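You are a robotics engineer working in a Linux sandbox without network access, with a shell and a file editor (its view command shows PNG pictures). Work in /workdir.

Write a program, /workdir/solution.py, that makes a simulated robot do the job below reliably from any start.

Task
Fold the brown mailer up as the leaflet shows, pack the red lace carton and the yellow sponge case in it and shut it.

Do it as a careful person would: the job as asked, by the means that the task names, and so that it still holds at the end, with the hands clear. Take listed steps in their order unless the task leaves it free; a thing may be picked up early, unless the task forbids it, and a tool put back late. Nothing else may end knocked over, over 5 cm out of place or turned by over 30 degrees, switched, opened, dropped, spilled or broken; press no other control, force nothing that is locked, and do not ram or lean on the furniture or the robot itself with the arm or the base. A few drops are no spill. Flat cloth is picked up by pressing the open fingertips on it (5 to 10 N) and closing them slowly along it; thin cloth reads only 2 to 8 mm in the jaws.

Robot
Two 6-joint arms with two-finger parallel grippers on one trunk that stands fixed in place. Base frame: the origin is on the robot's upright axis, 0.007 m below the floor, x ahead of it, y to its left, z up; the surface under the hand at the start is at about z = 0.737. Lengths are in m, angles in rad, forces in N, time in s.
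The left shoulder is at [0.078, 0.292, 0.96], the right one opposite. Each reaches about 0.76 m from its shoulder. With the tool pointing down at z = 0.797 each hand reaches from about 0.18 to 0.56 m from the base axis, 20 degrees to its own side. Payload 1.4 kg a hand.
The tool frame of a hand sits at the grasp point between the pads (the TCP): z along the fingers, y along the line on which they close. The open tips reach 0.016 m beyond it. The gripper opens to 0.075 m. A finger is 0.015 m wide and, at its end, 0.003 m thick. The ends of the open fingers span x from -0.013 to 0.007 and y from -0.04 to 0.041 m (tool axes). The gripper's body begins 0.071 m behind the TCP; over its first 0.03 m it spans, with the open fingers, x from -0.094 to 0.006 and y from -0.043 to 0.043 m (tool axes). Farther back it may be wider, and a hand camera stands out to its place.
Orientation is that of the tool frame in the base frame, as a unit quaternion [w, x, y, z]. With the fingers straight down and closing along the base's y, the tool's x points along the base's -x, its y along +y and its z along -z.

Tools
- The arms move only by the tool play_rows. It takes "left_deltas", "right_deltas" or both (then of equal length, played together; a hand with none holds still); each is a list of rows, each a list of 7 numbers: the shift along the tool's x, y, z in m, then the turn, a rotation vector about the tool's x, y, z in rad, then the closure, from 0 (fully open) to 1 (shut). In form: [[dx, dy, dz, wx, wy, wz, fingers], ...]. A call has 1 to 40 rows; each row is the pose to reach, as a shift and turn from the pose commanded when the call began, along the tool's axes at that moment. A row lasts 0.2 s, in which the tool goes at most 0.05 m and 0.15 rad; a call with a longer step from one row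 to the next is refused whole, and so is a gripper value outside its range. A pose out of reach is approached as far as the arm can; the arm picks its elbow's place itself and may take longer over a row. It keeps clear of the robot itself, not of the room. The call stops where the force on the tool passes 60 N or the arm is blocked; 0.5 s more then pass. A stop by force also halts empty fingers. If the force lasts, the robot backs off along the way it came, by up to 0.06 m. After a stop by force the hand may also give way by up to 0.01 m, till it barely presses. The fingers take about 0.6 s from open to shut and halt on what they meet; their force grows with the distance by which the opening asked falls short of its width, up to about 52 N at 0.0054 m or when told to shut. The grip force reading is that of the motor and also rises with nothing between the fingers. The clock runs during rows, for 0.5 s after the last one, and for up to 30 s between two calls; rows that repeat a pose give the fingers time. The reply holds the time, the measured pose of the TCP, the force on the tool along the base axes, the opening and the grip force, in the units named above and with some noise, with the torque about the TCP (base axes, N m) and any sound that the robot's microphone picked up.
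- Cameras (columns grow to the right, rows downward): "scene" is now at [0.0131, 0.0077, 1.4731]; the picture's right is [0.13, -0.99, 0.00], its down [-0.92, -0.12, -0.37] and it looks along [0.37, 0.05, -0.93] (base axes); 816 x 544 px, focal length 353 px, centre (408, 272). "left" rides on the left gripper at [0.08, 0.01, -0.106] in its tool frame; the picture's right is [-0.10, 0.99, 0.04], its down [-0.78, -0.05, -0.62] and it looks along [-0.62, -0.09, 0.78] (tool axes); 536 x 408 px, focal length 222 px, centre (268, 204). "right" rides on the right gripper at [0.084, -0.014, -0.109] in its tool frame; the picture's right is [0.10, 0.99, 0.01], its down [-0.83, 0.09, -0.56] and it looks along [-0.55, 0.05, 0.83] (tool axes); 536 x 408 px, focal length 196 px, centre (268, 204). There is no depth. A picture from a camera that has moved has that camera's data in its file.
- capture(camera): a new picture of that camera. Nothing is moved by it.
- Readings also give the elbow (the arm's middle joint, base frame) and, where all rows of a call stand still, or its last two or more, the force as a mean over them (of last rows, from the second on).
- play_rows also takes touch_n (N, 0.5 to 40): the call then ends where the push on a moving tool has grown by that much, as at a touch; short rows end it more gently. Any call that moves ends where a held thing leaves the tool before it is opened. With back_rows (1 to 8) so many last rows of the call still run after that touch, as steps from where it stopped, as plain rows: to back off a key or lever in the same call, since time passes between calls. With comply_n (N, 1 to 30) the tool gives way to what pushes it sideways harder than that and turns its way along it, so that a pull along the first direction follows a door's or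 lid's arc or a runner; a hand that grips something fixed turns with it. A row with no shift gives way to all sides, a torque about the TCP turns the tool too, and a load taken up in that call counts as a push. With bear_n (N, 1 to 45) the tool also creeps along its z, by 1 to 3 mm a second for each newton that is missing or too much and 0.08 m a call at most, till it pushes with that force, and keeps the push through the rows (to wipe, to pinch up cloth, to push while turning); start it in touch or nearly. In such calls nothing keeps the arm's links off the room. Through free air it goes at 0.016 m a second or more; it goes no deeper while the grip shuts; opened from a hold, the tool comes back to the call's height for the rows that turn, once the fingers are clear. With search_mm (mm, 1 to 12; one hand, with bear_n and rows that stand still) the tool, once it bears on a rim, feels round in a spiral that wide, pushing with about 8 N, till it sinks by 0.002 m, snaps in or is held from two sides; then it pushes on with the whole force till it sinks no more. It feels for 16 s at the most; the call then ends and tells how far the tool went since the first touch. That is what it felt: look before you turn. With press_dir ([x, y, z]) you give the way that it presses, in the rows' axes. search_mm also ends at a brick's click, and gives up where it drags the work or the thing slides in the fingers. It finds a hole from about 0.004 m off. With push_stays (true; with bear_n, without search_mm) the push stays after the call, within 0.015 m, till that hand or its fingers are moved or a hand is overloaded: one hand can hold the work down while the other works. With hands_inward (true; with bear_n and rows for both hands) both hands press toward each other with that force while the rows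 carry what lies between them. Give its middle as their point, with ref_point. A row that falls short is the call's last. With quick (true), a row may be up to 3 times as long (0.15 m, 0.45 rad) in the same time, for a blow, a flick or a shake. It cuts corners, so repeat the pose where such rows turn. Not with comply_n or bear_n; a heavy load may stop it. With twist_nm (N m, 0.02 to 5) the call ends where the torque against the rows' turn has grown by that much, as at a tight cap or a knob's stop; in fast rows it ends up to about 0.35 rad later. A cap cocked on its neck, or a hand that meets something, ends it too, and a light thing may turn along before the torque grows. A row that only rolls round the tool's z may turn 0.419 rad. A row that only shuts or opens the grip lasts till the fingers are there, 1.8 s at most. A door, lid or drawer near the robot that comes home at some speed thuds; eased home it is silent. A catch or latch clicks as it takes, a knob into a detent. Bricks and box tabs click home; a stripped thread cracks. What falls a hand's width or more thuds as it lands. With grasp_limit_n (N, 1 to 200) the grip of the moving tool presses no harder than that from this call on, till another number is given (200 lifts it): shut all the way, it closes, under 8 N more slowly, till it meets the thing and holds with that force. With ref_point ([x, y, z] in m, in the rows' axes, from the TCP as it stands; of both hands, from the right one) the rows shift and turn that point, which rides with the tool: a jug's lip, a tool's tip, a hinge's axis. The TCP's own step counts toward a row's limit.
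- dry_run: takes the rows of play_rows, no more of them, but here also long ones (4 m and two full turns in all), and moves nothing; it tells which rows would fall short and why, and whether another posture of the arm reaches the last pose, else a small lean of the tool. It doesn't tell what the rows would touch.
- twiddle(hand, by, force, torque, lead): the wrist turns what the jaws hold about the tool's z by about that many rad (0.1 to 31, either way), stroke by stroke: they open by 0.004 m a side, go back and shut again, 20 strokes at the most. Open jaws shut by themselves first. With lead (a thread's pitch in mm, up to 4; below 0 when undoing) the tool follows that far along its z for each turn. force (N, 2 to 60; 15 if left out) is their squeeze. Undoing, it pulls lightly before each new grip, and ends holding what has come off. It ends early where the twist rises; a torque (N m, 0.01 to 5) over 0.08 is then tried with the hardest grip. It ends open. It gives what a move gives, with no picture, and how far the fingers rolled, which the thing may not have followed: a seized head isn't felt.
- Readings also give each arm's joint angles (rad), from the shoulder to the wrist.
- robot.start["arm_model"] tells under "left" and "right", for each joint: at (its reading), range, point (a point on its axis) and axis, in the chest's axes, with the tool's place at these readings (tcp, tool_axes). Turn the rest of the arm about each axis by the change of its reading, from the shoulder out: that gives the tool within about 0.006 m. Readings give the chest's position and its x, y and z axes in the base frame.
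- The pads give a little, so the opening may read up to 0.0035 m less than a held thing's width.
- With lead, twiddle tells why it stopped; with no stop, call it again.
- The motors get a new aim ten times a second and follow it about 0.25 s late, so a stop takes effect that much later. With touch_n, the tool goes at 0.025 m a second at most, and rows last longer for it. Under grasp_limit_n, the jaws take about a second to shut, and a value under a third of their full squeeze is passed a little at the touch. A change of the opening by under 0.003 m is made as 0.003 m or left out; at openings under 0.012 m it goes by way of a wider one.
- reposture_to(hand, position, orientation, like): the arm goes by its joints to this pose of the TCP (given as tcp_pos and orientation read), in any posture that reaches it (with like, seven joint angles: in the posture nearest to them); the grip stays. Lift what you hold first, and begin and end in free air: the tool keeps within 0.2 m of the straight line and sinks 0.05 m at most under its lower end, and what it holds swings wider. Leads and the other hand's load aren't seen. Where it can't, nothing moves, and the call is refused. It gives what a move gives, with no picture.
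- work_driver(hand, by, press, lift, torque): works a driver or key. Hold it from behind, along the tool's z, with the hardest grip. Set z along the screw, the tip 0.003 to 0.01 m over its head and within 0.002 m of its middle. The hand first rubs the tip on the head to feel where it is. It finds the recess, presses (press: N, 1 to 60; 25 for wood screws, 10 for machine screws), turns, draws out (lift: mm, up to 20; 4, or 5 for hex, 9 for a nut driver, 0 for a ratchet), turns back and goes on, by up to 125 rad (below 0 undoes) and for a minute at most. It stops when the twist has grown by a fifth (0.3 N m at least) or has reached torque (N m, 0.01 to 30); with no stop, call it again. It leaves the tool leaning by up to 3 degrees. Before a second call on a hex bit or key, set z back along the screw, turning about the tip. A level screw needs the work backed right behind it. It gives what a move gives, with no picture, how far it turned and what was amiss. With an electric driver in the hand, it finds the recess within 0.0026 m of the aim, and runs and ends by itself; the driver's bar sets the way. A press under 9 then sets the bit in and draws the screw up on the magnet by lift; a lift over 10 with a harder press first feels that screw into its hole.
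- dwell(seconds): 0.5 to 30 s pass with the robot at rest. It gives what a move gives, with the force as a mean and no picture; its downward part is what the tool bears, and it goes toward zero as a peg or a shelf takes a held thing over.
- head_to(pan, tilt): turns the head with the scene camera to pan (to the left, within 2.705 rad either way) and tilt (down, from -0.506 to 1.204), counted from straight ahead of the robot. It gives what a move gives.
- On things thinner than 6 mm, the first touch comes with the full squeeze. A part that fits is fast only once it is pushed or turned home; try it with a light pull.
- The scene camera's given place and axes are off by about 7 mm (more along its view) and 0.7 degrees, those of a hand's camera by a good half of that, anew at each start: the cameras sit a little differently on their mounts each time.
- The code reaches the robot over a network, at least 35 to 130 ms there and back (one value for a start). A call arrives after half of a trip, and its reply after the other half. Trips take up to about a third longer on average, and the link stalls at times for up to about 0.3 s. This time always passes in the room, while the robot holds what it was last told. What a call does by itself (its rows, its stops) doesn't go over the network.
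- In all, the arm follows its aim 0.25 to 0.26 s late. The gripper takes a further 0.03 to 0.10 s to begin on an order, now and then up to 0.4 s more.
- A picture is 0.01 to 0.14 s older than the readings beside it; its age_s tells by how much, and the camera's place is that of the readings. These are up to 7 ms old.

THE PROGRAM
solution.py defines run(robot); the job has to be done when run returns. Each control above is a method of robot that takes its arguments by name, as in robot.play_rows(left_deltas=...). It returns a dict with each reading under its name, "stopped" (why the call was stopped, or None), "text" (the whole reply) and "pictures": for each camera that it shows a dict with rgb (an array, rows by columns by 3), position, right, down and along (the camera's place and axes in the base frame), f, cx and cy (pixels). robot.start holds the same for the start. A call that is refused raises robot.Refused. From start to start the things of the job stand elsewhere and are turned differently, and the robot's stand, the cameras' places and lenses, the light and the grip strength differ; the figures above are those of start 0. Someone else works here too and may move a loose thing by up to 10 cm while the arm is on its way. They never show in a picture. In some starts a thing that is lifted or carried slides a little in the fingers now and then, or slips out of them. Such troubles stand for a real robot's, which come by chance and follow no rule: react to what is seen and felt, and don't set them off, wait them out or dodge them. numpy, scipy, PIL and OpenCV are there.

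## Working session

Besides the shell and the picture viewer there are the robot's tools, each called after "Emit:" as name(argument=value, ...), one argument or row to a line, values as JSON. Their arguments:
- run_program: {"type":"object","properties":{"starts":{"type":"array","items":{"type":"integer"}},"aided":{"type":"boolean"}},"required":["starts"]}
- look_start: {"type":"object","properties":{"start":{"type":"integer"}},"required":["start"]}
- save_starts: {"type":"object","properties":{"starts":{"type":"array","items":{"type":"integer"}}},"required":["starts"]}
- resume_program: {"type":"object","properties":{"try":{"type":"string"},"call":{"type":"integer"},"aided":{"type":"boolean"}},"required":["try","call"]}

Start 0 reads:
time_s: 0.0
left_tcp_pos: [0.2827, 0.177, 1.0108]
left_orientation: [-0.002, 0.001, 1.0, -0.002]
left_contact_force: [-0.1, 0.3, 0.7]
left_moment: [-0.03, 0.01, -0.05]
left_width: 0.075
left_gripper_force: 0.0
left_joint angles: [0.429, 0.089, 0.0, 1.611, 1.443, 1.567, 0.428]
left_elbow: [0.0989, 0.282, 1.2229]
right_tcp_pos: [0.3238, -0.0799, 0.95]
right_orientation: [0.0, -0.001, 1.0, 0.004]
right_contact_force: [0.3, 0.2, 0.5]
right_moment: [-0.01, -0.01, 0.0]
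right_width: 0.075
right_gripper_force: 0.1
right_joint angles: [0.618, 0.41, 0.0, 1.447, 1.279, 1.566, 0.616]
right_elbow: [0.162, -0.227, 1.2021]
chest position: [0.0, 0.0001, 0.9598]
chest axes: [[1.0, 0.0, 0.0], [0.0, 1.0, 0.0], [0.0, 0.0, 1.0]]
head pan, tilt: [0.129, 1.19]
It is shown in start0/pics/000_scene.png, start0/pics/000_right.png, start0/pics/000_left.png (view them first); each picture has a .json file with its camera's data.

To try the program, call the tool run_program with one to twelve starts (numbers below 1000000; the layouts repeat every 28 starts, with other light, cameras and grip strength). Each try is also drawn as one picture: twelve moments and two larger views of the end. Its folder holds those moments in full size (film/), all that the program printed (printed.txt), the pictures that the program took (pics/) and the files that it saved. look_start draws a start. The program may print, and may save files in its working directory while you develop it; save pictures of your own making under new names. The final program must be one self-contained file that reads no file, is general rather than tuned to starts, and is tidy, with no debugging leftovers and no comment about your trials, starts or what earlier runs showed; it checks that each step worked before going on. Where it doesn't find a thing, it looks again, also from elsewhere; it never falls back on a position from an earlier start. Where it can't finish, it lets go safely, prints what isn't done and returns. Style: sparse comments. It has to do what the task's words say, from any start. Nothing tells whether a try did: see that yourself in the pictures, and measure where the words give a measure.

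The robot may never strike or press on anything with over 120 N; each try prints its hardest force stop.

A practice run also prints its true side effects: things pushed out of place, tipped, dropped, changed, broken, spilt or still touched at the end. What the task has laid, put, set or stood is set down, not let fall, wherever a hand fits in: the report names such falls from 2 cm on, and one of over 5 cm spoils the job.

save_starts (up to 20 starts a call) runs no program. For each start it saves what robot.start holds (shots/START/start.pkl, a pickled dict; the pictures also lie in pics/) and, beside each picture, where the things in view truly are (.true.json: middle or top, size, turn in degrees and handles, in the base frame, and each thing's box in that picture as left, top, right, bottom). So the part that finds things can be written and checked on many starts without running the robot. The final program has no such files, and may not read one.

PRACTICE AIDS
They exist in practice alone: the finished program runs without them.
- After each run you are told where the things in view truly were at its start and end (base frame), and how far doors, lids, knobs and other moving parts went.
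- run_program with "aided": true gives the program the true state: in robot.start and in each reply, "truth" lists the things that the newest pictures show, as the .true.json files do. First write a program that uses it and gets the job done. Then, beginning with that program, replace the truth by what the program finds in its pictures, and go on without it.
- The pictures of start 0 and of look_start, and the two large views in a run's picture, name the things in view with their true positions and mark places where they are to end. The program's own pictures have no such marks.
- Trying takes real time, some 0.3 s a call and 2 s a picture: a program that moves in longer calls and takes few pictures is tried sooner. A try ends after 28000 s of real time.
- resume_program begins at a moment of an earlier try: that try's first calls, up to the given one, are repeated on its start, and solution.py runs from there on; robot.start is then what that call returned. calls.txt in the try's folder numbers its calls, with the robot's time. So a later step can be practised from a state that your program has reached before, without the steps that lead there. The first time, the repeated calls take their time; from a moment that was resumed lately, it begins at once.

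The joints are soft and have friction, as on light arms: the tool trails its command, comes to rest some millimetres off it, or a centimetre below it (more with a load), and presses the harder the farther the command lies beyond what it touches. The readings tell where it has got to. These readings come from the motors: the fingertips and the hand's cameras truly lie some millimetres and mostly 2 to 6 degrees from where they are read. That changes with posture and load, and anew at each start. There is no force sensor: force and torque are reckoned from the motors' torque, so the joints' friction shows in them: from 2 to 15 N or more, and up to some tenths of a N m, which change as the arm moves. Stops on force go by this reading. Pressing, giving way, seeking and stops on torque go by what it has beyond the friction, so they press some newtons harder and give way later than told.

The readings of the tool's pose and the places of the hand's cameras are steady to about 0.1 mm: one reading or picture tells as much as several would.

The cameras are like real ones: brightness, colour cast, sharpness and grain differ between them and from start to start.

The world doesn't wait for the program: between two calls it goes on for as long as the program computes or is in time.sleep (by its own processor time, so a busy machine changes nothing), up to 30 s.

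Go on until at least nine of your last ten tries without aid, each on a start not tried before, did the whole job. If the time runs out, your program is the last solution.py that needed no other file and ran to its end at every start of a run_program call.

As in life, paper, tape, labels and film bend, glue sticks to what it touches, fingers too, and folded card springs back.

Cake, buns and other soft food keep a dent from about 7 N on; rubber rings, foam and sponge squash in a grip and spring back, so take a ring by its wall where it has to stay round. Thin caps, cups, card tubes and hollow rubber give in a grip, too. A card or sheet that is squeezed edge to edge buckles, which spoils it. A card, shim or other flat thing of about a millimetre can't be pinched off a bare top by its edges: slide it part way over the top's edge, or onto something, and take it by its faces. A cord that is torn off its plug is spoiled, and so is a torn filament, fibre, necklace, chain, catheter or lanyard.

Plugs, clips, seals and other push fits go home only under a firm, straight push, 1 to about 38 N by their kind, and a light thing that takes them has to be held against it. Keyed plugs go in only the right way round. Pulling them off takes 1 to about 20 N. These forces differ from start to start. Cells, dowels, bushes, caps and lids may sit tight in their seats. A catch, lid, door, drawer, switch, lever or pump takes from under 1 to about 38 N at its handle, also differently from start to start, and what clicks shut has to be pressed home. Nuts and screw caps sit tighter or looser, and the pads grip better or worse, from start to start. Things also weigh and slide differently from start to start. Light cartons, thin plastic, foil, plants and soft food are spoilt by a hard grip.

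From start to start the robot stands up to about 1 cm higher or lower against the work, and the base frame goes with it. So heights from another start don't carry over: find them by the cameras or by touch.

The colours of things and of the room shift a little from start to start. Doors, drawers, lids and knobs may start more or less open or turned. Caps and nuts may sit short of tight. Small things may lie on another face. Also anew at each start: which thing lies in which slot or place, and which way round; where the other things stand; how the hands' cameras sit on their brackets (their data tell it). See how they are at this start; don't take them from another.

```bash
cd /workdir && ls -laR . | head -50 && cat start0/pics/*.json && nproc && free -g
```

```text
.:
total 16
drwxr-xr-x  4 agent agent 4096 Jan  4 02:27 .
drwxr-xr-x 22 root  root  4096 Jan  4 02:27 ..
drwxr-xr-x  2 agent agent 4096 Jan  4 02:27 pics
drwxr-xr-x  3 agent agent 4096 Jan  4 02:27 start0

./pics:
total 8
drwxr-xr-x 2 agent agent 4096 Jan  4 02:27 .
drwxr-xr-x 4 agent agent 4096 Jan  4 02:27 ..

./start0:
total 12
drwxr-xr-x 3 agent agent 4096 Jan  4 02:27 .
drwxr-xr-x 4 agent agent 4096 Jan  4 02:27 ..
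drwxr-xr-x 2 agent agent 4096 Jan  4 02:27 pics

./start0/pics:
total 1248
drwxr-xr-x 2 agent agent   4096 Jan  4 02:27 .
drwxr-xr-x 3 agent agent   4096 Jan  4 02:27 ..
-rw-r--r-- 1 agent agent    198 Jan  1  1970 000_left.json
-rw-r--r-- 1 agent agent 306724 Jan  1  1970 000_left.png
-rw-r--r-- 1 agent agent    199 Jan  1  1970 000_right.json
-rw-r--r-- 1 agent agent 282139 Jan  1  1970 000_right.png
-rw-r--r-- 1 agent agent    197 Jan  1  1970 000_scene.json
-rw-r--r-- 1 agent agent 665742 Jan  1  1970 000_scene.png
{"position": [0.203, 0.1877, 1.1172], "right": [0.0987, 0.9942, -0.044], "down": [0.7844, -0.0505, 0.6182], "along": [0.6124, -0.0955, -0.7848], "f": 221.6, "cx": 268.0, "cy": 204.0, "age_s": 0.038}{"position": [0.2403, -0.0949, 1.059], "right": [-0.1059, 0.9944, -0.0026], "down": [0.8259, 0.0895, 0.5566], "along": [0.5537, 0.0567, -0.8308], "f": 196.5, "cx": 268.0, "cy": 204.0, "age_s": 0.048}{"position": [0.0131, 0.0077, 1.4731], "right": [0.1285, -0.9917, 0.0], "down": [-0.921, -0.1194, -0.3708], "along": [0.3677, 0.0477, -0.9287], "f": 352.6, "cx": 408.0, "cy": 272.0, "age_s": 0.053}2
               total        used        free      shared  buff/cache   available
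Mem:               3           0           3           0           0           3
Swap:              0           0           0
```

View /workdir/start0/pics/000_scene.png

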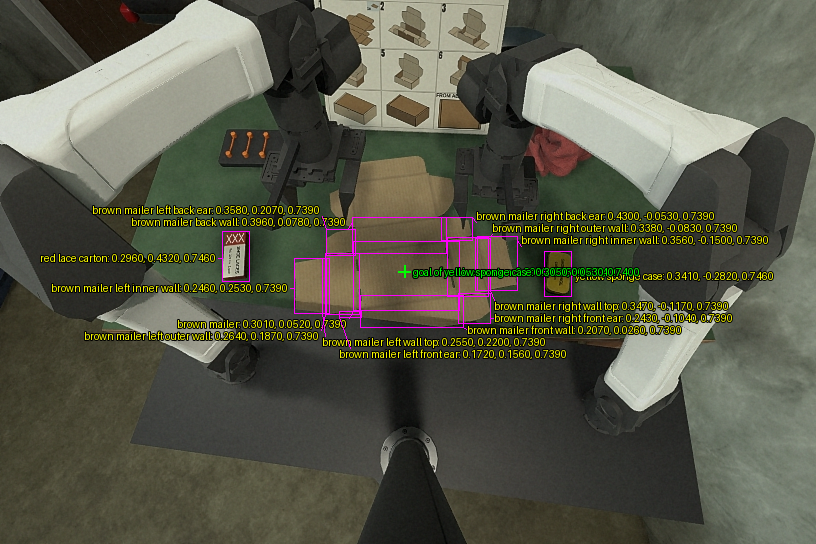

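View /workdir/start0/pics/000_right.png

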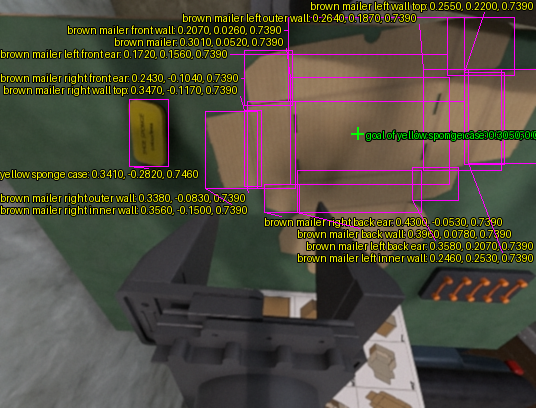

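View /workdir/start0/pics/000_left.png

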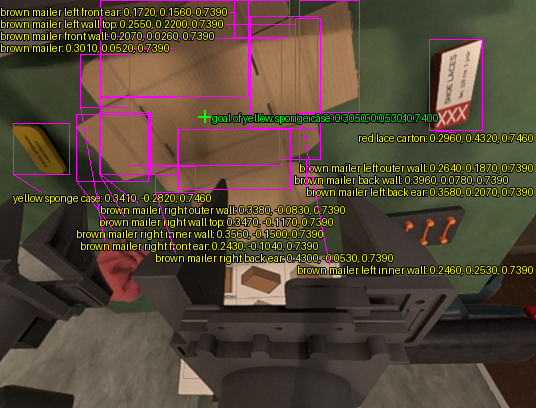

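Emit:
save_starts(
  starts=[0,1,2,3,4,5,6,7,8,9,10,11,12,13],
)

```text
shots/0: start.pkl, pics/000_scene.true.json, pics/000_right.true.json, pics/000_left.true.json
shots/1: start.pkl, pics/000_scene.true.json, pics/000_right.true.json, pics/000_left.true.json
shots/2: start.pkl, pics/000_scene.true.json, pics/000_right.true.json, pics/000_left.true.json
shots/3: start.pkl, pics/000_scene.true.json, pics/000_right.true.json, pics/000_left.true.json
shots/4: start.pkl, pics/000_scene.true.json, pics/000_right.true.json, pics/000_left.true.json
shots/5: start.pkl, pics/000_scene.true.json, pics/000_right.true.json, pics/000_left.true.json
shots/6: start.pkl, pics/000_scene.true.json, pics/000_right.true.json, pics/000_left.true.json
shots/7: start.pkl, pics/000_scene.true.json, pics/000_right.true.json, pics/000_left.true.json
shots/8: start.pkl, pics/000_scene.true.json, pics/000_right.true.json, pics/000_left.true.json
shots/9: start.pkl, pics/000_scene.true.json, pics/000_right.true.json, pics/000_left.true.json
shots/10: start.pkl, pics/000_scene.true.json, pics/000_right.true.json, pics/000_left.true.json
shots/11: start.pkl, pics/000_scene.true.json, pics/000_right.true.json, pics/000_left.true.json
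shots/12: start.pkl, pics/000_scene.true.json, pics/000_right.true.json, pics/000_left.true.json
shots/13: start.pkl, pics/000_scene.true.json, pics/000_right.true.json, pics/000_left.true.json
```

```bash
cd /workdir && ls shots/0 shots/0/pics && cat shots/0/pics/000_scene.true.json && python3 -c "
import pickle
d=pickle.load(open('shots/0/start.pkl','rb'))
for k,v in d.items():
    if k=='pictures':
        for c,p in v.items(): print(c,{a:(b if a!='rgb' else b.shape) for a,b in p.items()})
    else: print(k,':',v)
"; python3 -c "import cv2,scipy,numpy,sys;print(cv2.__version__,scipy.__version__,numpy.__version__,sys.version)"; pip list 2>/dev/null
```

```text
shots/0:
pics
start.pkl

shots/0/pics:
000_left.json
000_left.png
000_left.true.json
000_right.json
000_right.png
000_right.true.json
000_scene.json
000_scene.png
000_scene.true.json
{"time_s": 0.0, "things": [{"name": "brown mailer", "centre": [0.301, 0.052, 0.739], "size": [0.216, 0.133, 0.003], "yaw": -75.0, "tilt": 0, "foot_top_z": [0.737, 0.74], "box": [353, 241, 459, 310]}, {"name": "red lace carton", "centre": [0.296, 0.432, 0.746], "size": [0.11, 0.046, 0.018], "yaw": -166.0, "tilt": 0, "foot_top_z": [0.737, 0.755], "box": [222, 231, 249, 281]}, {"name": "brown mailer inside", "top": [0.305, 0.053, 0.74], "size": [0.172, 0.106], "yaw": -75.0}, {"name": "yellow sponge case", "centre": [0.341, -0.282, 0.746], "size": [0.096, 0.048, 0.018], "yaw": 173.0, "tilt": 0, "foot_top_z": [0.737, 0.755], "box": [544, 251, 571, 296]}, {"name": "brown mailer right outer wall", "centre": [0.338, -0.083, 0.739], "moves": "turns", "axis": [-0.96, -0.26, 0.0], "pivot": [0.33, -0.053, 0.739], "now": 0.0, "shut_open": [90.0, 0.0], "box": [447, 237, 488, 296]}, {"name": "brown mailer right wall top", "centre": [0.347, -0.117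, 0.739], "moves": "turns", "axis": [-0.96, -0.26, 0.0], "pivot": [0.346, -0.113, 0.739], "now": 0.0, "shut_open": [90.0, 0.0], "box": [475, 238, 490, 290]}, {"name": "brown mailer right inner wall", "centre": [0.356, -0.15, 0.739], "handles": [[0.362, -0.172, 0.739]], "moves": "turns", "axis": [-0.96, -0.26, 0.0], "pivot": [0.348, -0.12, 0.739], "now": 0.0, "shut_open": [90.0, 0.0], "box": [477, 236, 517, 290]}, {"name": "brown mailer right front ear", "centre": [0.243, -0.104, 0.739], "handles": [[0.254, -0.126, 0.739]], "moves": "turns", "axis": [-0.96, -0.26, 0.0], "pivot": [0.233, -0.076, 0.739], "now": -0.0, "shut_open": [90.0, 0.0], "box": [458, 293, 490, 323]}, {"name": "brown mailer right back ear", "centre": [0.43, -0.053, 0.739], "handles": [[0.433, -0.077, 0.739]], "moves": "turns", "axis": [-0.96, -0.26, 0.0], "pivot": [0.424, -0.023, 0.739], "now": 0.0, "shut_open": [90.0, 0.0], "box": [441, 217, 472, 240]}, {"name": "brown mailer front wall", "centre": [0.207, 0.026, 0.739], "moves": "turns", "axis": [-0.26, 0.96, 0.0], "pivot": [0.237, 0.034, 0.739], "now": 0.0, "shut_open": [90.0, 0.0], "box": [360, 295, 463, 327]}, {"name": "brown mailer left outer wall", "centre": [0.264, 0.187, 0.739], "moves": "turns", "axis": [0.96, 0.26, 0.0], "pivot": [0.272, 0.156, 0.739], "now": 0.0, "shut_open": [90.0, 0.0], "box": [325, 253, 359, 314]}, {"name": "brown mailer back wall", "centre": [0.396, 0.078, 0.739], "moves": "turns", "axis": [0.26, -0.96, 0.0], "pivot": [0.365, 0.069, 0.739], "now": -0.0, "shut_open": [90.0, 0.0], "box": [352, 217, 446, 253]}, {"name": "brown mailer left wall top", "centre": [0.255, 0.22, 0.739], "moves": "turns", "axis": [0.96, 0.26, 0.0], "pivot": [0.256, 0.217, 0.739], "now": 0.0, "shut_open": [90.0, 0.0], "box": [322, 258, 329, 313]},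 {"name": "brown mailer left back ear", "centre": [0.358, 0.207, 0.739], "handles": [[0.348, 0.23, 0.739]], "moves": "turns", "axis": [0.96, 0.26, 0.0], "pivot": [0.368, 0.179, 0.739], "now": 0.0, "shut_open": [90.0, 0.0], "box": [326, 229, 355, 255]}, {"name": "brown mailer left inner wall", "centre": [0.246, 0.253, 0.739], "handles": [[0.239, 0.276, 0.739]], "moves": "turns", "axis": [0.96, 0.26, 0.0], "pivot": [0.254, 0.224, 0.739], "now": 0.0, "shut_open": [90.0, 0.0], "box": [294, 258, 326, 313]}, {"name": "brown mailer left front ear", "centre": [0.172, 0.156, 0.739], "handles": [[0.169, 0.181, 0.739]], "moves": "turns", "axis": [0.96, 0.26, 0.0], "pivot": [0.178, 0.127, 0.739], "now": -0.0, "shut_open": [90.0, 0.0], "box": [339, 311, 361, 317]}]}stopped : None
text : time_s: 0.0
left_tcp_pos: [0.2827, 0.177, 1.0108]
left_orientation: [-0.002, 0.001, 1.0, -0.002]
left_contact_force: [-0.1, 0.3, 0.7]
left_moment: [-0.03, 0.01, -0.05]
left_width: 0.075
left_gripper_force: 0.0
left_joint angles: [0.429, 0.089, 0.0, 1.611, 1.443, 1.567, 0.428]
left_elbow: [0.0989, 0.282, 1.2229]
right_tcp_pos: [0.3238, -0.0799, 0.95]
right_orientation: [0.0, -0.001, 1.0, 0.004]
right_contact_force: [0.3, 0.2, 0.5]
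right_moment: [-0.01, -0.01, 0.0]
right_width: 0.075
right_gripper_force: 0.1
right_joint angles: [0.618, 0.41, 0.0, 1.447, 1.279, 1.566, 0.616]
right_elbow: [0.162, -0.227, 1.2021]
chest position: [0.0, 0.0001, 0.9598]
chest axes: [[1.0, 0.0, 0.0], [0.0, 1.0, 0.0], [0.0, 0.0, 1.0]]
head pan, tilt: [0.129, 1.19]
time_s : 0.0
left_tcp_pos : [0.2827, 0.177, 1.0108]
left_orientation : [-0.002, 0.001, 1.0, -0.002]
left_contact_force : [-0.1, 0.3, 0.7]
left_moment : [-0.03, 0.01, -0.05]
left_width : 0.075
left_gripper_force : 0.0
left_joint angles : [0.429, 0.089, 0.0, 1.611, 1.443, 1.567, 0.428]
left_elbow : [0.0989, 0.282, 1.2229]
right_tcp_pos : [0.3238, -0.0799, 0.95]
right_orientation : [0.0, -0.001, 1.0, 0.004]
right_contact_force : [0.3, 0.2, 0.5]
right_moment : [-0.01, -0.01, 0.0]
right_width : 0.075
right_gripper_force : 0.1
right_joint angles : [0.618, 0.41, 0.0, 1.447, 1.279, 1.566, 0.616]
right_elbow : [0.162, -0.227, 1.2021]
chest position : [0.0, 0.0001, 0.9598]
chest axes : [[1.0, 0.0, 0.0], [0.0, 1.0, 0.0], [0.0, 0.0, 1.0]]
head pan, tilt : [0.129, 1.19]
scene {'position': array([0.0131, 0.0077, 1.4731]), 'right': array([ 0.1285, -0.9917,  0.    ]), 'down': array([-0.921 , -0.1194, -0.3708]), 'along': array([ 0.3677,  0.0477, -0.9287]), 'f': 352.6, 'cx': 408.0, 'cy': 272.0, 'age_s': 0.053, 'rgb': (544, 816, 3)}
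right {'position': array([ 0.2403, -0.0949,  1.059 ]), 'right': array([-0.1059,  0.9944, -0.0026]), 'down': array([0.8259, 0.0895, 0.5566]), 'along': array([ 0.5537,  0.0567, -0.8308]), 'f': 196.5, 'cx': 268.0, 'cy': 204.0, 'age_s': 0.048, 'rgb': (408, 536, 3)}
left {'position': array([0.203 , 0.1877, 1.1172]), 'right': array([ 0.0987,  0.9942, -0.044 ]), 'down': array([ 0.7844, -0.0505,  0.6182]), 'along': array([ 0.6124, -0.0955, -0.7848]), 'f': 221.6, 'cx': 268.0, 'cy': 204.0, 'age_s': 0.038, 'rgb': (408, 536, 3)}
arm_model : {'left': {'at': [0.4297, 0.08814, 0.0, 1.61164, 1.44321, 1.56696, 0.42795], 'range': [[-2.58309, 3.01942], [-1.53589, 2.05949], [0.0, 0.0], [0.03491, 3.05433], [-1.53589, 1.53589], [0.03491, 3.10669], [-2.05949, 2.05949]], 'point': [[0.06, 0.3, -0.0409], [0.0782, 0.2916, 0.0], [0.0782, 0.2916, 0.0], [0.0993, 0.282, 0.263], [0.3272, 0.1775, 0.291], [0.363, 0.1611, 0.2169], [0.327, 0.1775, 0.1817]], 'axis': [[0.0, 0.0, -1.0], [0.4166, 0.9091, 0.0], [0.0, 0.0, 0.0], [0.4166, 0.9091, 0.0], [0.4166, 0.9091, 0.0], [0.9091, -0.4166, -0.0014], [0.0029, 0.0029, 1.0]], 'slides': [False, False, False, False, False, False, False], 'tcp': [0.2826, 0.1772, 0.0508], 'tool_axes': [[-1.0, 0.0019, 0.0029], [0.0019, 1.0, -0.0029], [-0.0029, -0.0029, -1.0]]}, 'right': {'at': [0.61785, 0.41085, 0.0, 1.44601, 1.28002, 1.56504, 0.61558], 'range': [[-2.58309, 3.01942], [-1.53589, 2.05949], [0.0, 0.0], [0.03491, 3.05433], [-1.53589, 1.53589], [0.03491, 3.10669], [-2.05949, 2.05949]], 'point': [[0.06, -0.3, -0.0409], [0.0763, -0.2884, 0.0], [0.0763, -0.2884, 0.0], [0.1622, -0.2273, 0.242], [0.3676, -0.0813, 0.2304], [0.4001, -0.0583, 0.1566], [0.3679, -0.0809, 0.1211]], 'axis': [[0.0, 0.0, 1.0], [-0.5793, 0.8151, 0.0], [0.0, 0.0, 0.0], [-0.5793, 0.8151, 0.0], [-0.5793, 0.8151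, 0.0], [-0.8151, -0.5793, -0.0046], [0.0004, 0.0074, -1.0]], 'slides': [False, False, False, False, False, False, False], 'tcp': [0.324, -0.08, -0.0099], 'tool_axes': [[-1.0, -0.0024, -0.0004], [-0.0024, 1.0, 0.0074], [0.0004, 0.0074, -1.0]]}}
4.12.0 1.16.1 2.3.5 3.13.15 (main, Aug  5 2026, 12:25:43) [GCC 15.3.0]
```

View /workdir/shots/0/pics/000_scene.png

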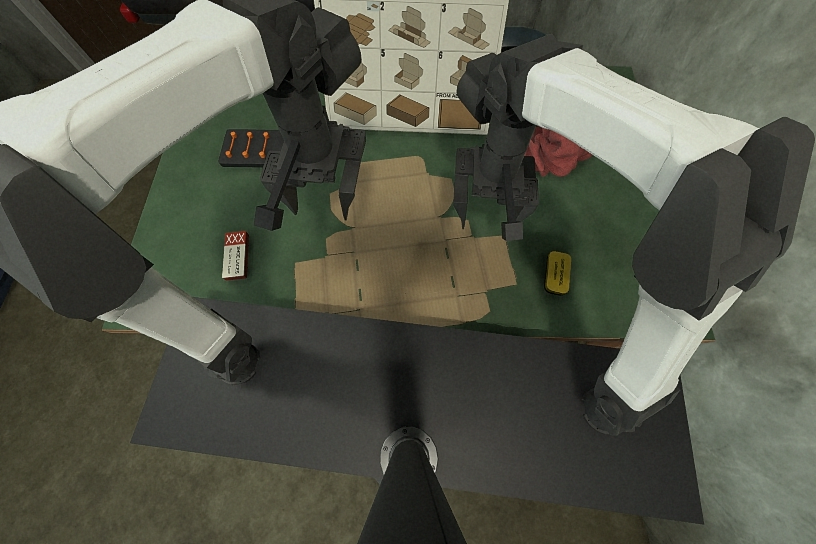

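Emit:
save_starts(
  starts=[14,15,16,17,18,19,20,21,22,23,24,25,26,27],
)

```text
shots/14: start.pkl, pics/000_scene.true.json, pics/000_right.true.json, pics/000_left.true.json
shots/15: start.pkl, pics/000_scene.true.json, pics/000_right.true.json, pics/000_left.true.json
shots/16: start.pkl, pics/000_scene.true.json, pics/000_right.true.json, pics/000_left.true.json
shots/17: start.pkl, pics/000_scene.true.json, pics/000_right.true.json, pics/000_left.true.json
shots/18: start.pkl, pics/000_scene.true.json, pics/000_right.true.json, pics/000_left.true.json
shots/19: start.pkl, pics/000_scene.true.json, pics/000_right.true.json, pics/000_left.true.json
shots/20: start.pkl, pics/000_scene.true.json, pics/000_right.true.json, pics/000_left.true.json
shots/21: start.pkl, pics/000_scene.true.json, pics/000_right.true.json, pics/000_left.true.json
shots/22: start.pkl, pics/000_scene.true.json, pics/000_right.true.json, pics/000_left.true.json
shots/23: start.pkl, pics/000_scene.true.json, pics/000_right.true.json, pics/000_left.true.json
shots/24: start.pkl, pics/000_scene.true.json, pics/000_right.true.json, pics/000_left.true.json
shots/25: start.pkl, pics/000_scene.true.json, pics/000_right.true.json, pics/000_left.true.json
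shots/26: start.pkl, pics/000_scene.true.json, pics/000_right.true.json, pics/000_left.true.json
shots/27: start.pkl, pics/000_scene.true.json, pics/000_right.true.json, pics/000_left.true.json
```

```bash
cd /workdir && python3 -c "
import json,pickle,numpy as np
for s in range(28):
    T={}
    for c in ['scene','left','right']:
        for t in json.load(open(f'shots/{s}/pics/000_{c}.true.json'))['things']: T[t['name']]=t
    d=pickle.load(open(f'shots/{s}/start.pkl','rb'))
    m=T['brown mailer']
    print(s,m['centre'],m['size'],m['yaw'],m['foot_top_z'],[ (n,t['centre'],t['size'],t['yaw']) for n,t in T.items() if 'mailer' not in n], d['chest position'], len(T))
    if s==0: names=set(T)
    else: 
        if set(T)-names: print('  new',set(T)-names); names|=set(T)
"
python3 -c "
import cv2,numpy as np
for k in range(2):
    ims=[cv2.imread(f'/workdir/shots/{s}/pics/000_scene.png')[0:380,130:690] for s in range(12*k,12*k+12)]
    cv2.imwrite(f'/workdir/pics/m{k}.jpg',np.vstack([np.hstack(ims[i*3:i*3+3]) for i in range(4)]))
"
```

```text
0 [0.301, 0.052, 0.739] [0.216, 0.133, 0.003] -75.0 [0.737, 0.74] [('red lace carton', [0.296, 0.432, 0.746], [0.11, 0.046, 0.018], -166.0), ('yellow sponge case', [0.341, -0.282, 0.746], [0.096, 0.048, 0.018], 173.0)] [0.0, 0.0001, 0.9598] 16
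1 [0.351, -0.013, 0.734] [0.216, 0.133, 0.003] -95.0 [0.732, 0.735] [('red lace carton', [0.405, 0.379, 0.741], [0.11, 0.046, 0.018], 86.0), ('yellow sponge case', [0.34, -0.344, 0.741], [0.096, 0.048, 0.018], -156.0)] [-0.0001, 0.0, 0.9602] 16
  new {'brown mailer left lid wing'}
2 [0.402, -0.077, 0.732] [0.216, 0.133, 0.003] -97.0 [0.731, 0.734] [('red lace carton', [0.331, 0.293, 0.74], [0.11, 0.046, 0.018], 80.0), ('yellow sponge case', [0.4, -0.414, 0.74], [0.096, 0.048, 0.018], -112.0)] [-0.0001, -0.0001, 0.9599] 16
3 [0.34, -0.049, 0.731] [0.216, 0.133, 0.003] -82.0 [0.73, 0.733] [('red lace carton', [0.35, 0.299, 0.739], [0.11, 0.046, 0.018], -67.0), ('yellow sponge case', [0.362, -0.417, 0.739], [0.096, 0.048, 0.018], -63.0)] [0.0001, 0.0001, 0.9599] 16
4 [0.458, -0.063, 0.737] [0.216, 0.133, 0.003] -123.0 [0.735, 0.738] [('red lace carton', [0.506, 0.242, 0.744], [0.11, 0.046, 0.018], 134.0), ('yellow sponge case', [0.483, -0.385, 0.744], [0.096, 0.048, 0.018], 100.0)] [-0.0, 0.0002, 0.96] 8
5 [0.338, -0.094, 0.727] [0.216, 0.133, 0.003] -143.0 [0.725, 0.728] [('red lace carton', [0.392, 0.267, 0.734], [0.11, 0.046, 0.018], 66.0), ('yellow sponge case', [0.331, -0.421, 0.734], [0.096, 0.048, 0.018], 40.0)] [0.0, -0.0001, 0.96] 16
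  new {'brown mailer lid', 'brown mailer right lid wing'}
6 [0.342, 0.086, 0.727] [0.216, 0.133, 0.003] -87.0 [0.726, 0.729] [('red lace carton', [0.283, 0.425, 0.735], [0.11, 0.046, 0.018], -29.0), ('yellow sponge case', [0.356, -0.25, 0.735], [0.096, 0.048, 0.018], -2.0)] [-0.0, -0.0, 0.9599] 16
7 [0.429, -0.084, 0.738] [0.216, 0.133, 0.003] -71.0 [0.736, 0.739] [('red lace carton', [0.473, 0.277, 0.745], [0.11, 0.046, 0.018], 106.0), ('yellow sponge case', [0.464, -0.451, 0.745], [0.096, 0.048, 0.018], 84.0)] [0.0001, 0.0002, 0.9601] 16
8 [0.315, -0.047, 0.725] [0.216, 0.133, 0.003] -94.0 [0.724, 0.727] [('red lace carton', [0.389, 0.291, 0.733], [0.11, 0.046, 0.018], -83.0), ('yellow sponge case', [0.299, -0.406, 0.733], [0.096, 0.048, 0.018], 11.0)] [-0.0001, 0.0001, 0.9599] 16
9 [0.374, -0.028, 0.739] [0.216, 0.133, 0.003] -86.0 [0.738, 0.741] [('red lace carton', [0.346, 0.283, 0.747], [0.11, 0.046, 0.018], -129.0), ('yellow sponge case', [0.363, -0.463, 0.747], [0.096, 0.048, 0.018], 161.0)] [0.0, 0.0001, 0.9599] 16
10 [0.38, -0.124, 0.722] [0.216, 0.133, 0.003] -82.0 [0.72, 0.723] [('red lace carton', [0.434, 0.281, 0.729], [0.11, 0.046, 0.018], 109.0), ('yellow sponge case', [0.319, -0.49, 0.729], [0.096, 0.048, 0.018], -118.0)] [-0.0001, -0.0001, 0.96] 16
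11 [0.399, -0.06, 0.73] [0.216, 0.133, 0.003] -83.0 [0.729, 0.732] [('red lace carton', [0.331, 0.341, 0.738], [0.11, 0.046, 0.018], -103.0), ('yellow sponge case', [0.519, -0.398, 0.738], [0.096, 0.048, 0.018], 25.0)] [0.0002, -0.0, 0.9601] 16
12 [0.397, 0.002, 0.733] [0.216, 0.133, 0.003] -72.0 [0.731, 0.734] [('red lace carton', [0.347, 0.332, 0.74], [0.11, 0.046, 0.018], -83.0), ('yellow sponge case', [0.35, -0.339, 0.74], [0.096, 0.048, 0.018], -41.0)] [-0.0, -0.0, 0.96] 16
13 [0.386, 0.013, 0.733] [0.216, 0.133, 0.003] -95.0 [0.732, 0.735] [('red lace carton', [0.41, 0.41, 0.741], [0.11, 0.046, 0.018], 165.0), ('yellow sponge case', [0.406, -0.316, 0.741], [0.096, 0.048, 0.018], -24.0)] [0.0, -0.0002, 0.96] 16
14 [0.329, -0.085, 0.733] [0.216, 0.133, 0.003] -99.0 [0.732, 0.735] [('red lace carton', [0.373, 0.314, 0.741], [0.11, 0.046, 0.018], 60.0), ('yellow sponge case', [0.387, -0.413, 0.741], [0.096, 0.048, 0.018], -34.0), ('lace stud', [0.635, 0.303, 0.748], [0.012, 0.012, 0.016], -89.0)] [-0.0001, -0.0001, 0.96] 15
  new {'brown mailer tuck flap', 'lace stud'}
15 [0.36, -0.061, 0.74] [0.216, 0.133, 0.003] -104.0 [0.738, 0.741] [('red lace carton', [0.372, 0.286, 0.747], [0.11, 0.046, 0.018], 100.0), ('yellow sponge case', [0.391, -0.431, 0.747], [0.096, 0.048, 0.018], -21.0)] [0.0, 0.0001, 0.9601] 16
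16 [0.379, -0.124, 0.729] [0.216, 0.133, 0.003] -99.0 [0.727, 0.73] [('red lace carton', [0.346, 0.31, 0.736], [0.11, 0.046, 0.018], 36.0), ('yellow sponge case', [0.463, -0.389, 0.736], [0.096, 0.048, 0.018], -132.0)] [-0.0, 0.0, 0.9599] 16
17 [0.39, -0.028, 0.736] [0.216, 0.133, 0.003] -96.0 [0.734, 0.737] [('red lace carton', [0.543, 0.359, 0.743], [0.11, 0.046, 0.018], 129.0), ('yellow sponge case', [0.342, -0.357, 0.743], [0.096, 0.048, 0.018], 151.0)] [0.0001, -0.0, 0.9599] 16
18 [0.41, -0.029, 0.739] [0.216, 0.133, 0.003] -85.0 [0.738, 0.741] [('red lace carton', [0.387, 0.351, 0.747], [0.11, 0.046, 0.018], -153.0), ('yellow sponge case', [0.389, -0.376, 0.747], [0.096, 0.048, 0.018], 29.0)] [0.0001, 0.0002, 0.9599] 16
19 [0.389, 0.043, 0.727] [0.216, 0.133, 0.003] -97.0 [0.725, 0.728] [('red lace carton', [0.337, 0.441, 0.734], [0.11, 0.046, 0.018], -78.0), ('yellow sponge case', [0.445, -0.331, 0.734], [0.096, 0.048, 0.018], -75.0)] [-0.0001, -0.0001, 0.9599] 16
20 [0.396, -0.014, 0.724] [0.216, 0.133, 0.003] -110.0 [0.722, 0.725] [('red lace carton', [0.453, 0.365, 0.731], [0.11, 0.046, 0.018], -95.0), ('yellow sponge case', [0.417, -0.395, 0.731], [0.096, 0.048, 0.018], 54.0)] [0.0, 0.0001, 0.96] 16
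21 [0.415, -0.007, 0.727] [0.216, 0.133, 0.003] -91.0 [0.725, 0.728] [('red lace carton', [0.452, 0.403, 0.734], [0.11, 0.046, 0.018], 175.0), ('yellow sponge case', [0.421, -0.311, 0.734], [0.096, 0.048, 0.018], -134.0)] [0.0001, -0.0001, 0.96] 16
22 [0.407, 0.075, 0.733] [0.216, 0.133, 0.003] -114.0 [0.731, 0.734] [('red lace carton', [0.37, 0.448, 0.74], [0.11, 0.046, 0.018], 97.0), ('yellow sponge case', [0.367, -0.324, 0.74], [0.096, 0.048, 0.018], 138.0)] [-0.0001, 0.0002, 0.96] 16
23 [0.442, -0.106, 0.741] [0.216, 0.133, 0.003] -64.0 [0.739, 0.742] [('red lace carton', [0.484, 0.329, 0.748], [0.11, 0.046, 0.018], 135.0), ('yellow sponge case', [0.439, -0.432, 0.748], [0.096, 0.048, 0.018], -118.0)] [-0.0, -0.0001, 0.9601] 16
24 [0.313, 0.054, 0.723] [0.216, 0.133, 0.003] -63.0 [0.722, 0.725] [('red lace carton', [0.358, 0.349, 0.731], [0.11, 0.046, 0.018], -138.0), ('yellow sponge case', [0.409, -0.373, 0.731], [0.096, 0.048, 0.018], 83.0)] [0.0, 0.0001, 0.9601] 16
25 [0.339, -0.026, 0.727] [0.216, 0.133, 0.003] -68.0 [0.726, 0.729] [('red lace carton', [0.396, 0.353, 0.735], [0.11, 0.046, 0.018], 77.0), ('yellow sponge case', [0.34, -0.44, 0.735], [0.096, 0.048, 0.018], 33.0)] [0.0, -0.0, 0.9601] 16
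26 [0.359, -0.021, 0.725] [0.216, 0.133, 0.003] -50.0 [0.723, 0.726] [('red lace carton', [0.343, 0.351, 0.732], [0.11, 0.046, 0.018], -39.0), ('yellow sponge case', [0.404, -0.387, 0.732], [0.096, 0.048, 0.018], -86.0)] [0.0001, 0.0001, 0.9599] 16
27 [0.358, -0.015, 0.741] [0.216, 0.133, 0.003] -80.0 [0.739, 0.742] [('red lace carton', [0.299, 0.344, 0.748], [0.11, 0.046, 0.018], -145.0), ('yellow sponge case', [0.403, -0.311, 0.748], [0.096, 0.048, 0.018], -123.0)] [0.0, -0.0, 0.96] 16
```

View /workdir/pics/m0.jpg

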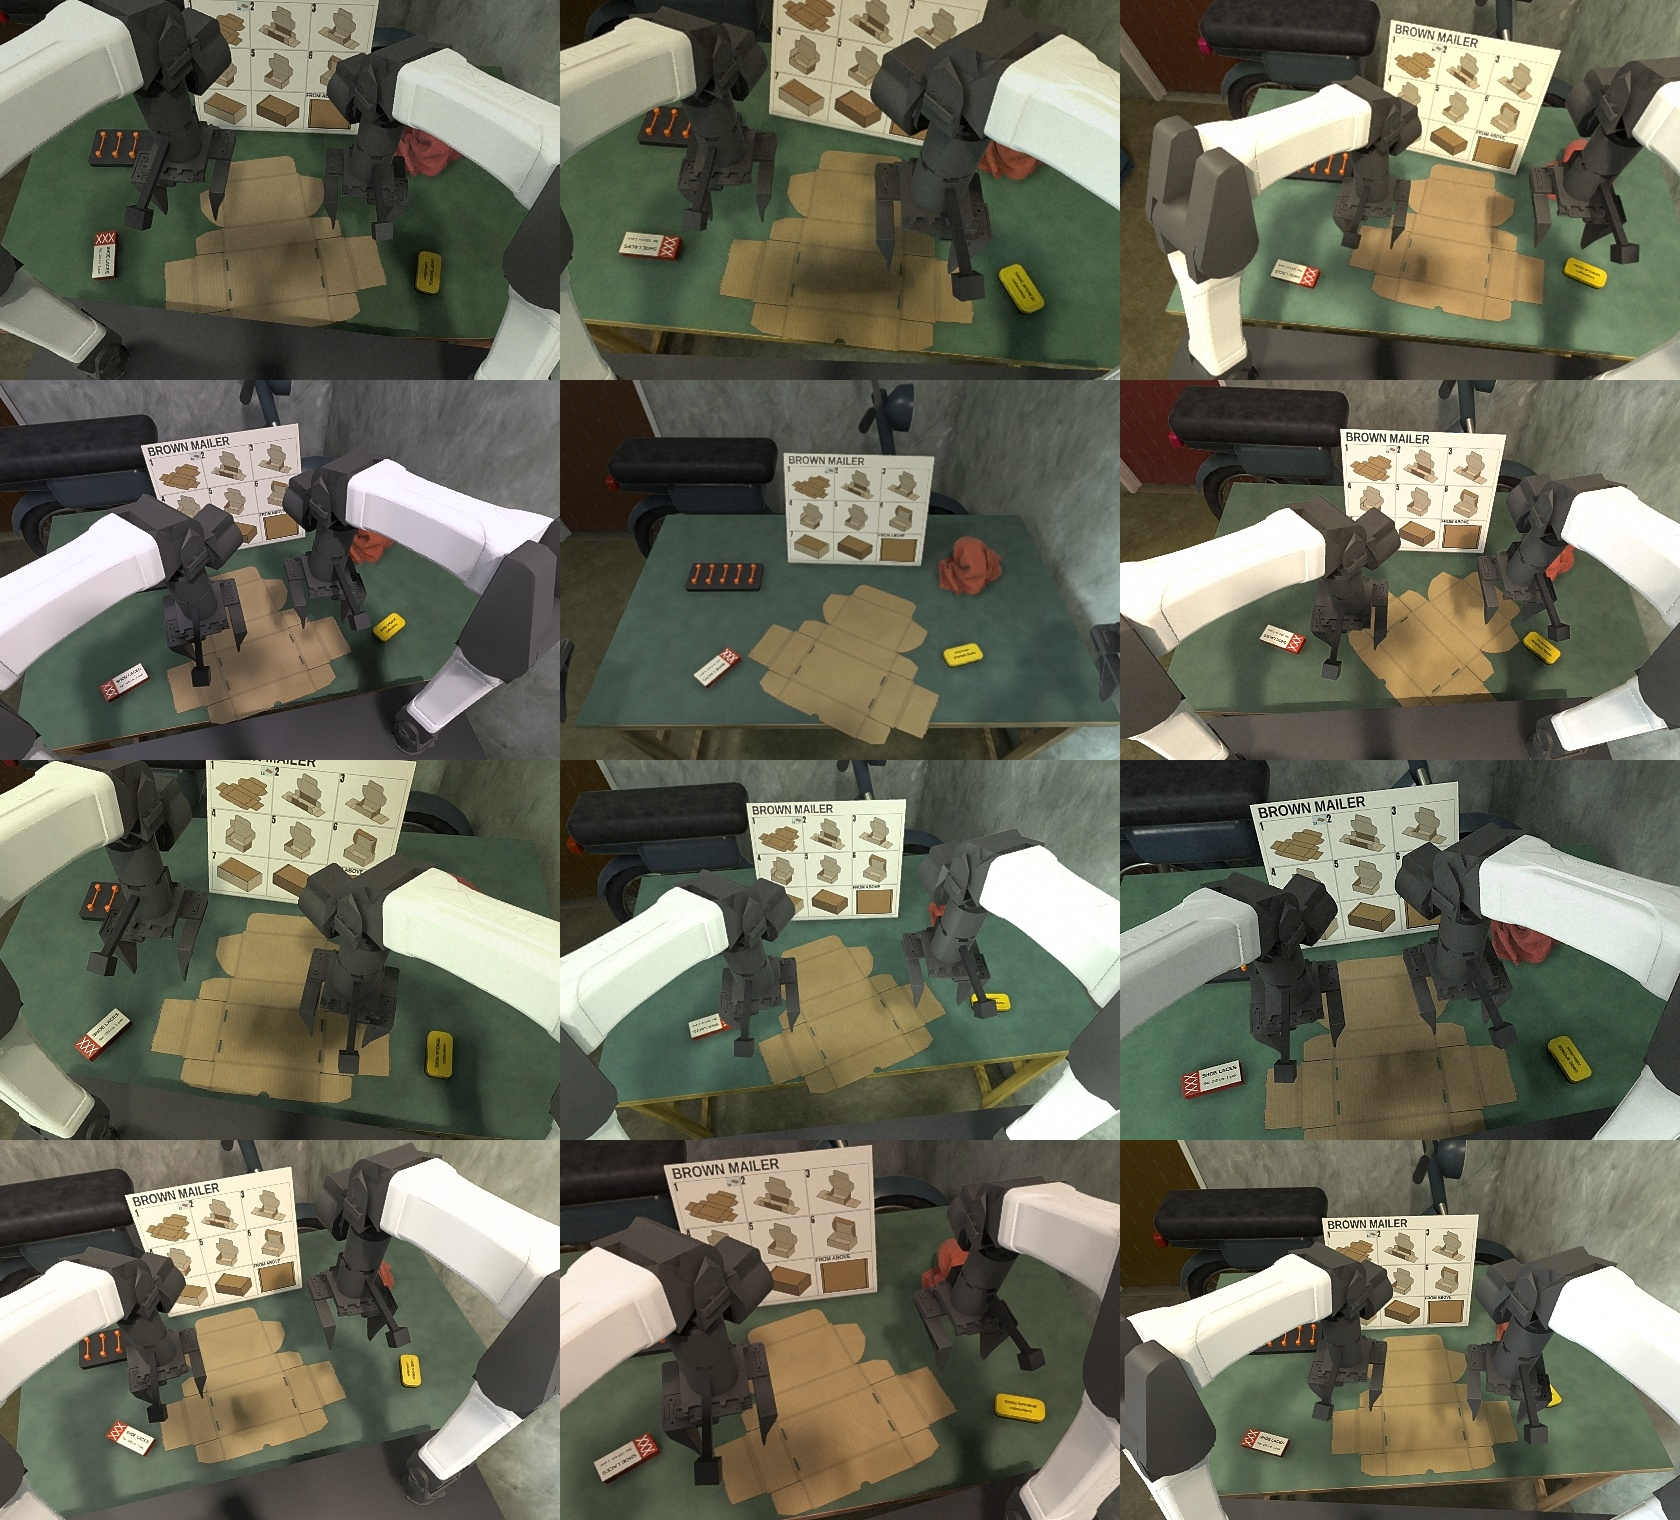

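```bash
cd /workdir && python3 -c "
import json,pickle,numpy as np,collections
A=collections.defaultdict(list)
for s in range(28):
    T={}
    for c in ['scene','left','right']:
        for t in json.load(open(f'shots/{s}/pics/000_{c}.true.json'))['things']: T[t['name']]=t
    m=T['brown mailer']; c=np.array(m['centre']); a=np.radians(m['yaw'])
    if 'brown mailer right inner wall' in T and 'brown mailer left inner wall' in T:
        v=np.array(T['brown mailer right inner wall']['centre'])-T['brown mailer left inner wall']['centre']; a=np.arctan2(v[1],v[0])
    R=np.array([[np.cos(a),-np.sin(a),0],[np.sin(a),np.cos(a),0],[0,0,1]])
    for n,t in T.items():
        if 'pivot' in t:
            A[n].append(np.r_[(t['centre']-c)@R,(t['pivot']-c)@R,np.array(t['axis'])@R/1000,(t.get('handles',[c])[0]-c)@R,np.array(t['shut_open'])/1000,t['now']/1000])
        if n=='brown mailer inside': A[n].append((t['top']-c)@R)
    d=pickle.load(open(f'shots/{s}/start.pkl','rb'))
    print(s,d['left_tcp_pos'],d['right_tcp_pos'],d['left_orientation'],d['head pan, tilt'],[d['pictures'][k]['f'] for k in ['scene','left','right']], d['pictures']['scene']['position'])
np.set_printoptions(precision=1,suppress=True,linewidth=200)
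for n,v in A.items(): print(n,len(v),np.mean(v,0)*1000)
"

```

```text
0 [0.2827, 0.177, 1.0108] [0.3238, -0.0799, 0.95] [-0.002, 0.001, 1.0, -0.002] [0.129, 1.19] [352.6, 221.6, 196.5] [0.0131 0.0077 1.4731]
1 [0.3592, 0.1628, 0.9454] [0.2542, -0.0979, 1.0138] [0.0, 0.002, 1.0, -0.002] [0.03, 1.145] [412.9, 186.8, 212.3] [0.0173 0.0019 1.4759]
2 [0.3256, 0.0763, 0.9435] [0.3182, -0.2343, 1.0068] [0.001, 0.002, 1.0, -0.005] [0.087, 1.124] [331.1, 218.3, 197.9] [0.0188 0.0056 1.4773]
3 [0.2687, 0.0481, 0.9863] [0.2877, -0.1693, 0.9883] [-0.001, 0.002, 1.0, 0.004] [-0.225, 1.127] [305.2, 199.9, 201.9] [ 0.017  -0.0144  1.477 ]
4 [0.282, 0.4321, 0.9971] [0.2371, -0.4911, 0.9935] [0.001, -0.001, 1.0, 0.004] [-0.093, 0.981] [342.7, 190.9, 201.2] [ 0.0291 -0.007   1.4873]
5 [0.2648, 0.063, 0.9626] [0.3057, -0.2483, 0.9596] [-0.003, 0.001, 1.0, 0.002] [-0.065, 1.162] [308.3, 219.7, 200.8] [ 0.0158 -0.004   1.4748]
6 [0.3122, 0.2428, 0.9795] [0.2718, -0.034, 0.9386] [0.003, 0.001, 1.0, -0.004] [0.169, 1.155] [395.2, 200.1, 178.9] [0.0156 0.0106 1.4753]
7 [0.3174, 0.0993, 0.9793] [0.3306, -0.2148, 0.9988] [-0.003, 0.003, 1.0, 0.0] [-0.093, 1.079] [333.3, 209.8, 192.9] [ 0.022  -0.0064  1.4803]
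8 [0.3228, 0.0818, 0.9369] [0.2969, -0.1529, 0.9699] [-0.003, 0.002, 1.0, 0.001] [-0.194, 1.066] [415.9, 210.3, 181.7] [ 0.022  -0.0133  1.4811]
9 [0.3151, 0.1103, 0.9508] [0.3254, -0.2224, 1.011] [-0.001, 0.002, 1.0, -0.003] [-0.236, 1.147] [306.9, 224.6, 197.7] [ 0.0155 -0.0147  1.4759]
10 [0.2705, 0.0391, 0.9986] [0.3452, -0.3234, 0.9336] [0.0, 0.001, 1.0, -0.003] [-0.29, 1.056] [418.4, 194.5, 202.7] [ 0.0212 -0.0201  1.4819]
11 [0.3196, 0.0969, 0.9736] [0.2898, -0.1646, 1.0037] [0.0, 0.001, 1.0, -0.003] [0.045, 1.068] [314.6, 220.4, 183.5] [0.0231 0.0031 1.481 ]
12 [0.3089, 0.129, 1.0071] [0.3589, -0.1649, 0.944] [0.002, 0.001, 1.0, 0.0] [-0.016, 1.108] [321.3, 181.6, 221.1] [ 2.0100e-02 -1.0000e-03  1.4783e+00]
13 [0.3537, 0.1758, 0.9446] [0.3191, -0.0989, 0.9446] [0.002, 0.001, 1.0, 0.0] [0.084, 1.089] [358.4, 192.1, 193.1] [0.0214 0.0056 1.4797]
14 [0.3657, 0.4663, 0.9444] [0.3579, -0.2578, 0.9795] [0.001, -0.002, 1.0, 0.006] [-0.108, 1.14] [418.7, 214.4, 207.0] [ 0.0174 -0.0068  1.4762]
15 [0.2712, 0.0393, 0.951] [0.3434, -0.1946, 0.9511] [0.003, 0.001, 1.0, 0.0] [-0.136, 1.119] [350.1, 219.8, 196.4] [ 0.0187 -0.0088  1.4776]
16 [0.2716, 0.0348, 0.9729] [0.2205, -0.5052, 0.9727] [0.002, 0.001, 1.0, -0.001] [0.038, 1.129] [352.1, 201.4, 195.0] [0.0185 0.0025 1.4769]
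17 [0.3556, 0.1739, 0.9475] [0.3411, -0.1981, 0.9478] [0.003, 0.002, 1.0, 0.001] [0.009, 1.068] [351.7, 185.1, 216.8] [2.320e-02 6.000e-04 1.481e+00]
18 [0.2603, 0.0787, 1.0065] [0.2852, -0.1729, 1.001] [-0.003, 0.002, 1.0, 0.001] [-0.035, 1.093] [373.5, 189.4, 191.8] [ 0.0214 -0.0023  1.4794]
19 [0.2813, 0.1794, 1.0157] [0.278, -0.4351, 0.9588] [-0.001, 0.001, 1.0, -0.001] [0.047, 1.115] [368.8, 198.4, 185.3] [0.0196 0.0032 1.4779]
20 [0.3136, 0.1132, 0.9791] [0.3431, -0.1949, 0.9612] [0.0, 0.002, 1.0, -0.003] [-0.152, 1.098] [305.8, 189.2, 193.4] [ 0.0201 -0.0102  1.4789]
21 [0.314, 0.1121, 0.9382] [0.3193, -0.0986, 0.9379] [0.0, 0.002, 1.0, -0.002] [0.061, 1.171] [358.7, 179.1, 202.7] [0.0151 0.0037 1.4743]
22 [0.2779, 0.1851, 1.0074] [0.3634, -0.4759, 0.9427] [-0.001, 0.001, 1.0, 0.0] [0.26, 1.016] [325.2, 210.8, 198.9] [0.0245 0.0188 1.4847]
23 [0.3235, 0.0782, 0.9521] [0.3701, -0.1958, 0.9521] [-0.002, 0.002, 1.0, -0.003] [-0.105, 1.061] [371.1, 207.8, 179.4] [ 0.0233 -0.0073  1.4815]
24 [0.3445, 0.1913, 0.9656] [0.3452, -0.5017, 0.9343] [-0.001, 0.002, 1.0, -0.002] [0.19, 1.0] [314.2, 187.9, 216.1] [0.0268 0.014  1.486 ]
25 [0.3153, 0.1105, 0.939] [0.3047, -0.547, 0.9591] [0.001, 0.001, 1.0, -0.004] [-0.133, 1.143] [393.9, 220.2, 213.7] [ 0.0169 -0.0084  1.476 ]
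26 [0.3728, 0.1308, 0.9366] [0.3869, -0.1912, 0.9363] [0.001, 0.002, 1.0, -0.003] [0.054, 1.15] [417.3, 218.4, 219.7] [0.0169 0.0034 1.4756]
27 [0.3063, 0.134, 0.9916] [0.3615, -0.1591, 0.9519] [0.001, 0.001, 1.0, 0.001] [0.105, 1.138] [369.6, 198.3, 179.1] [0.0175 0.0067 1.4763]
brown mailer inside 28 [-0.   3.9  1.4]
brown mailer right outer wall 27 [140.   -0.1   0.  108.4  -0.1   0.    0.   -1.    0.    0.    0.    0.   90.    0.    0. ]
brown mailer right wall top 26 [174.9  -0.    0.  171.4   0.1   0.    0.   -1.    0.    0.    0.    0.   90.    0.    0. ]
brown mailer right inner wall 26 [209.1   0.    0.  178.1   0.    0.    0.   -1.    0.  232.4  -0.1   0.   90.    0.    0. ]
brown mailer right front ear 25 [134.9 -96.7   0.  104.9 -98.8   0.    0.   -1.    0.  159.4 -92.7   0.   90.    0.    0. ]
brown mailer right back ear 24 [134.9  96.6   0.  105.1  98.6   0.    0.   -1.    0.  159.4  92.8   0.   90.    0.    0. ]
brown mailer front wall 27 [ -0.  -97.8   0.    0.  -66.5   0.   -1.   -0.    0.    0.    0.    0.   90.    0.    0. ]
brown mailer left outer wall 26 [-140.    -0.     0.  -108.3   -0.     0.    -0.     1.     0.     0.     0.     0.    90.     0.     0. ]
brown mailer back wall 27 [ 0.  98.1  0.  -0.  66.5  0.   1.   0.   0.   0.   0.   0.  90.   0.   0. ]
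brown mailer left wall top 26 [-174.9    0.     0.  -171.3   -0.     0.    -0.     1.     0.     0.     0.     0.    90.     0.     0. ]
brown mailer left back ear 23 [-134.8   96.8    0.  -104.8   98.7    0.    -0.     1.     0.  -159.4   92.7    0.    90.     0.     0. ]
brown mailer left inner wall 25 [-209.2    0.     0.  -178.1   -0.     0.    -0.     1.     0.  -232.4    0.     0.    90.     0.     0. ]
brown mailer left front ear 25 [-134.8  -96.8    0.  -105.   -98.7    0.    -0.     1.     0.  -159.4  -92.7    0.    90.     0.     0. ]
brown mailer left lid wing 6 [-120.8  196.     0.   -97.2  192.7    0.    -0.     1.     0.  -143.4  210.5    0.    90.     0.     0. ]
brown mailer right lid wing 5 [120.3 196.1   0.   96.5 193.1   0.    0.   -1.    0.  142.8 210.5   0.   90.    0.    0. ]
brown mailer lid 5 [  0.1 194.3   0.    0.3 129.5   0.    1.    0.    0.    0.    0.    0.   90.    0.    0. ]
brown mailer tuck flap 3 [  0.4 287.5   0.    0.1 259.2   0.    1.   -0.    0.    0.2 307.5   0.   90.    0.    0. ]
```

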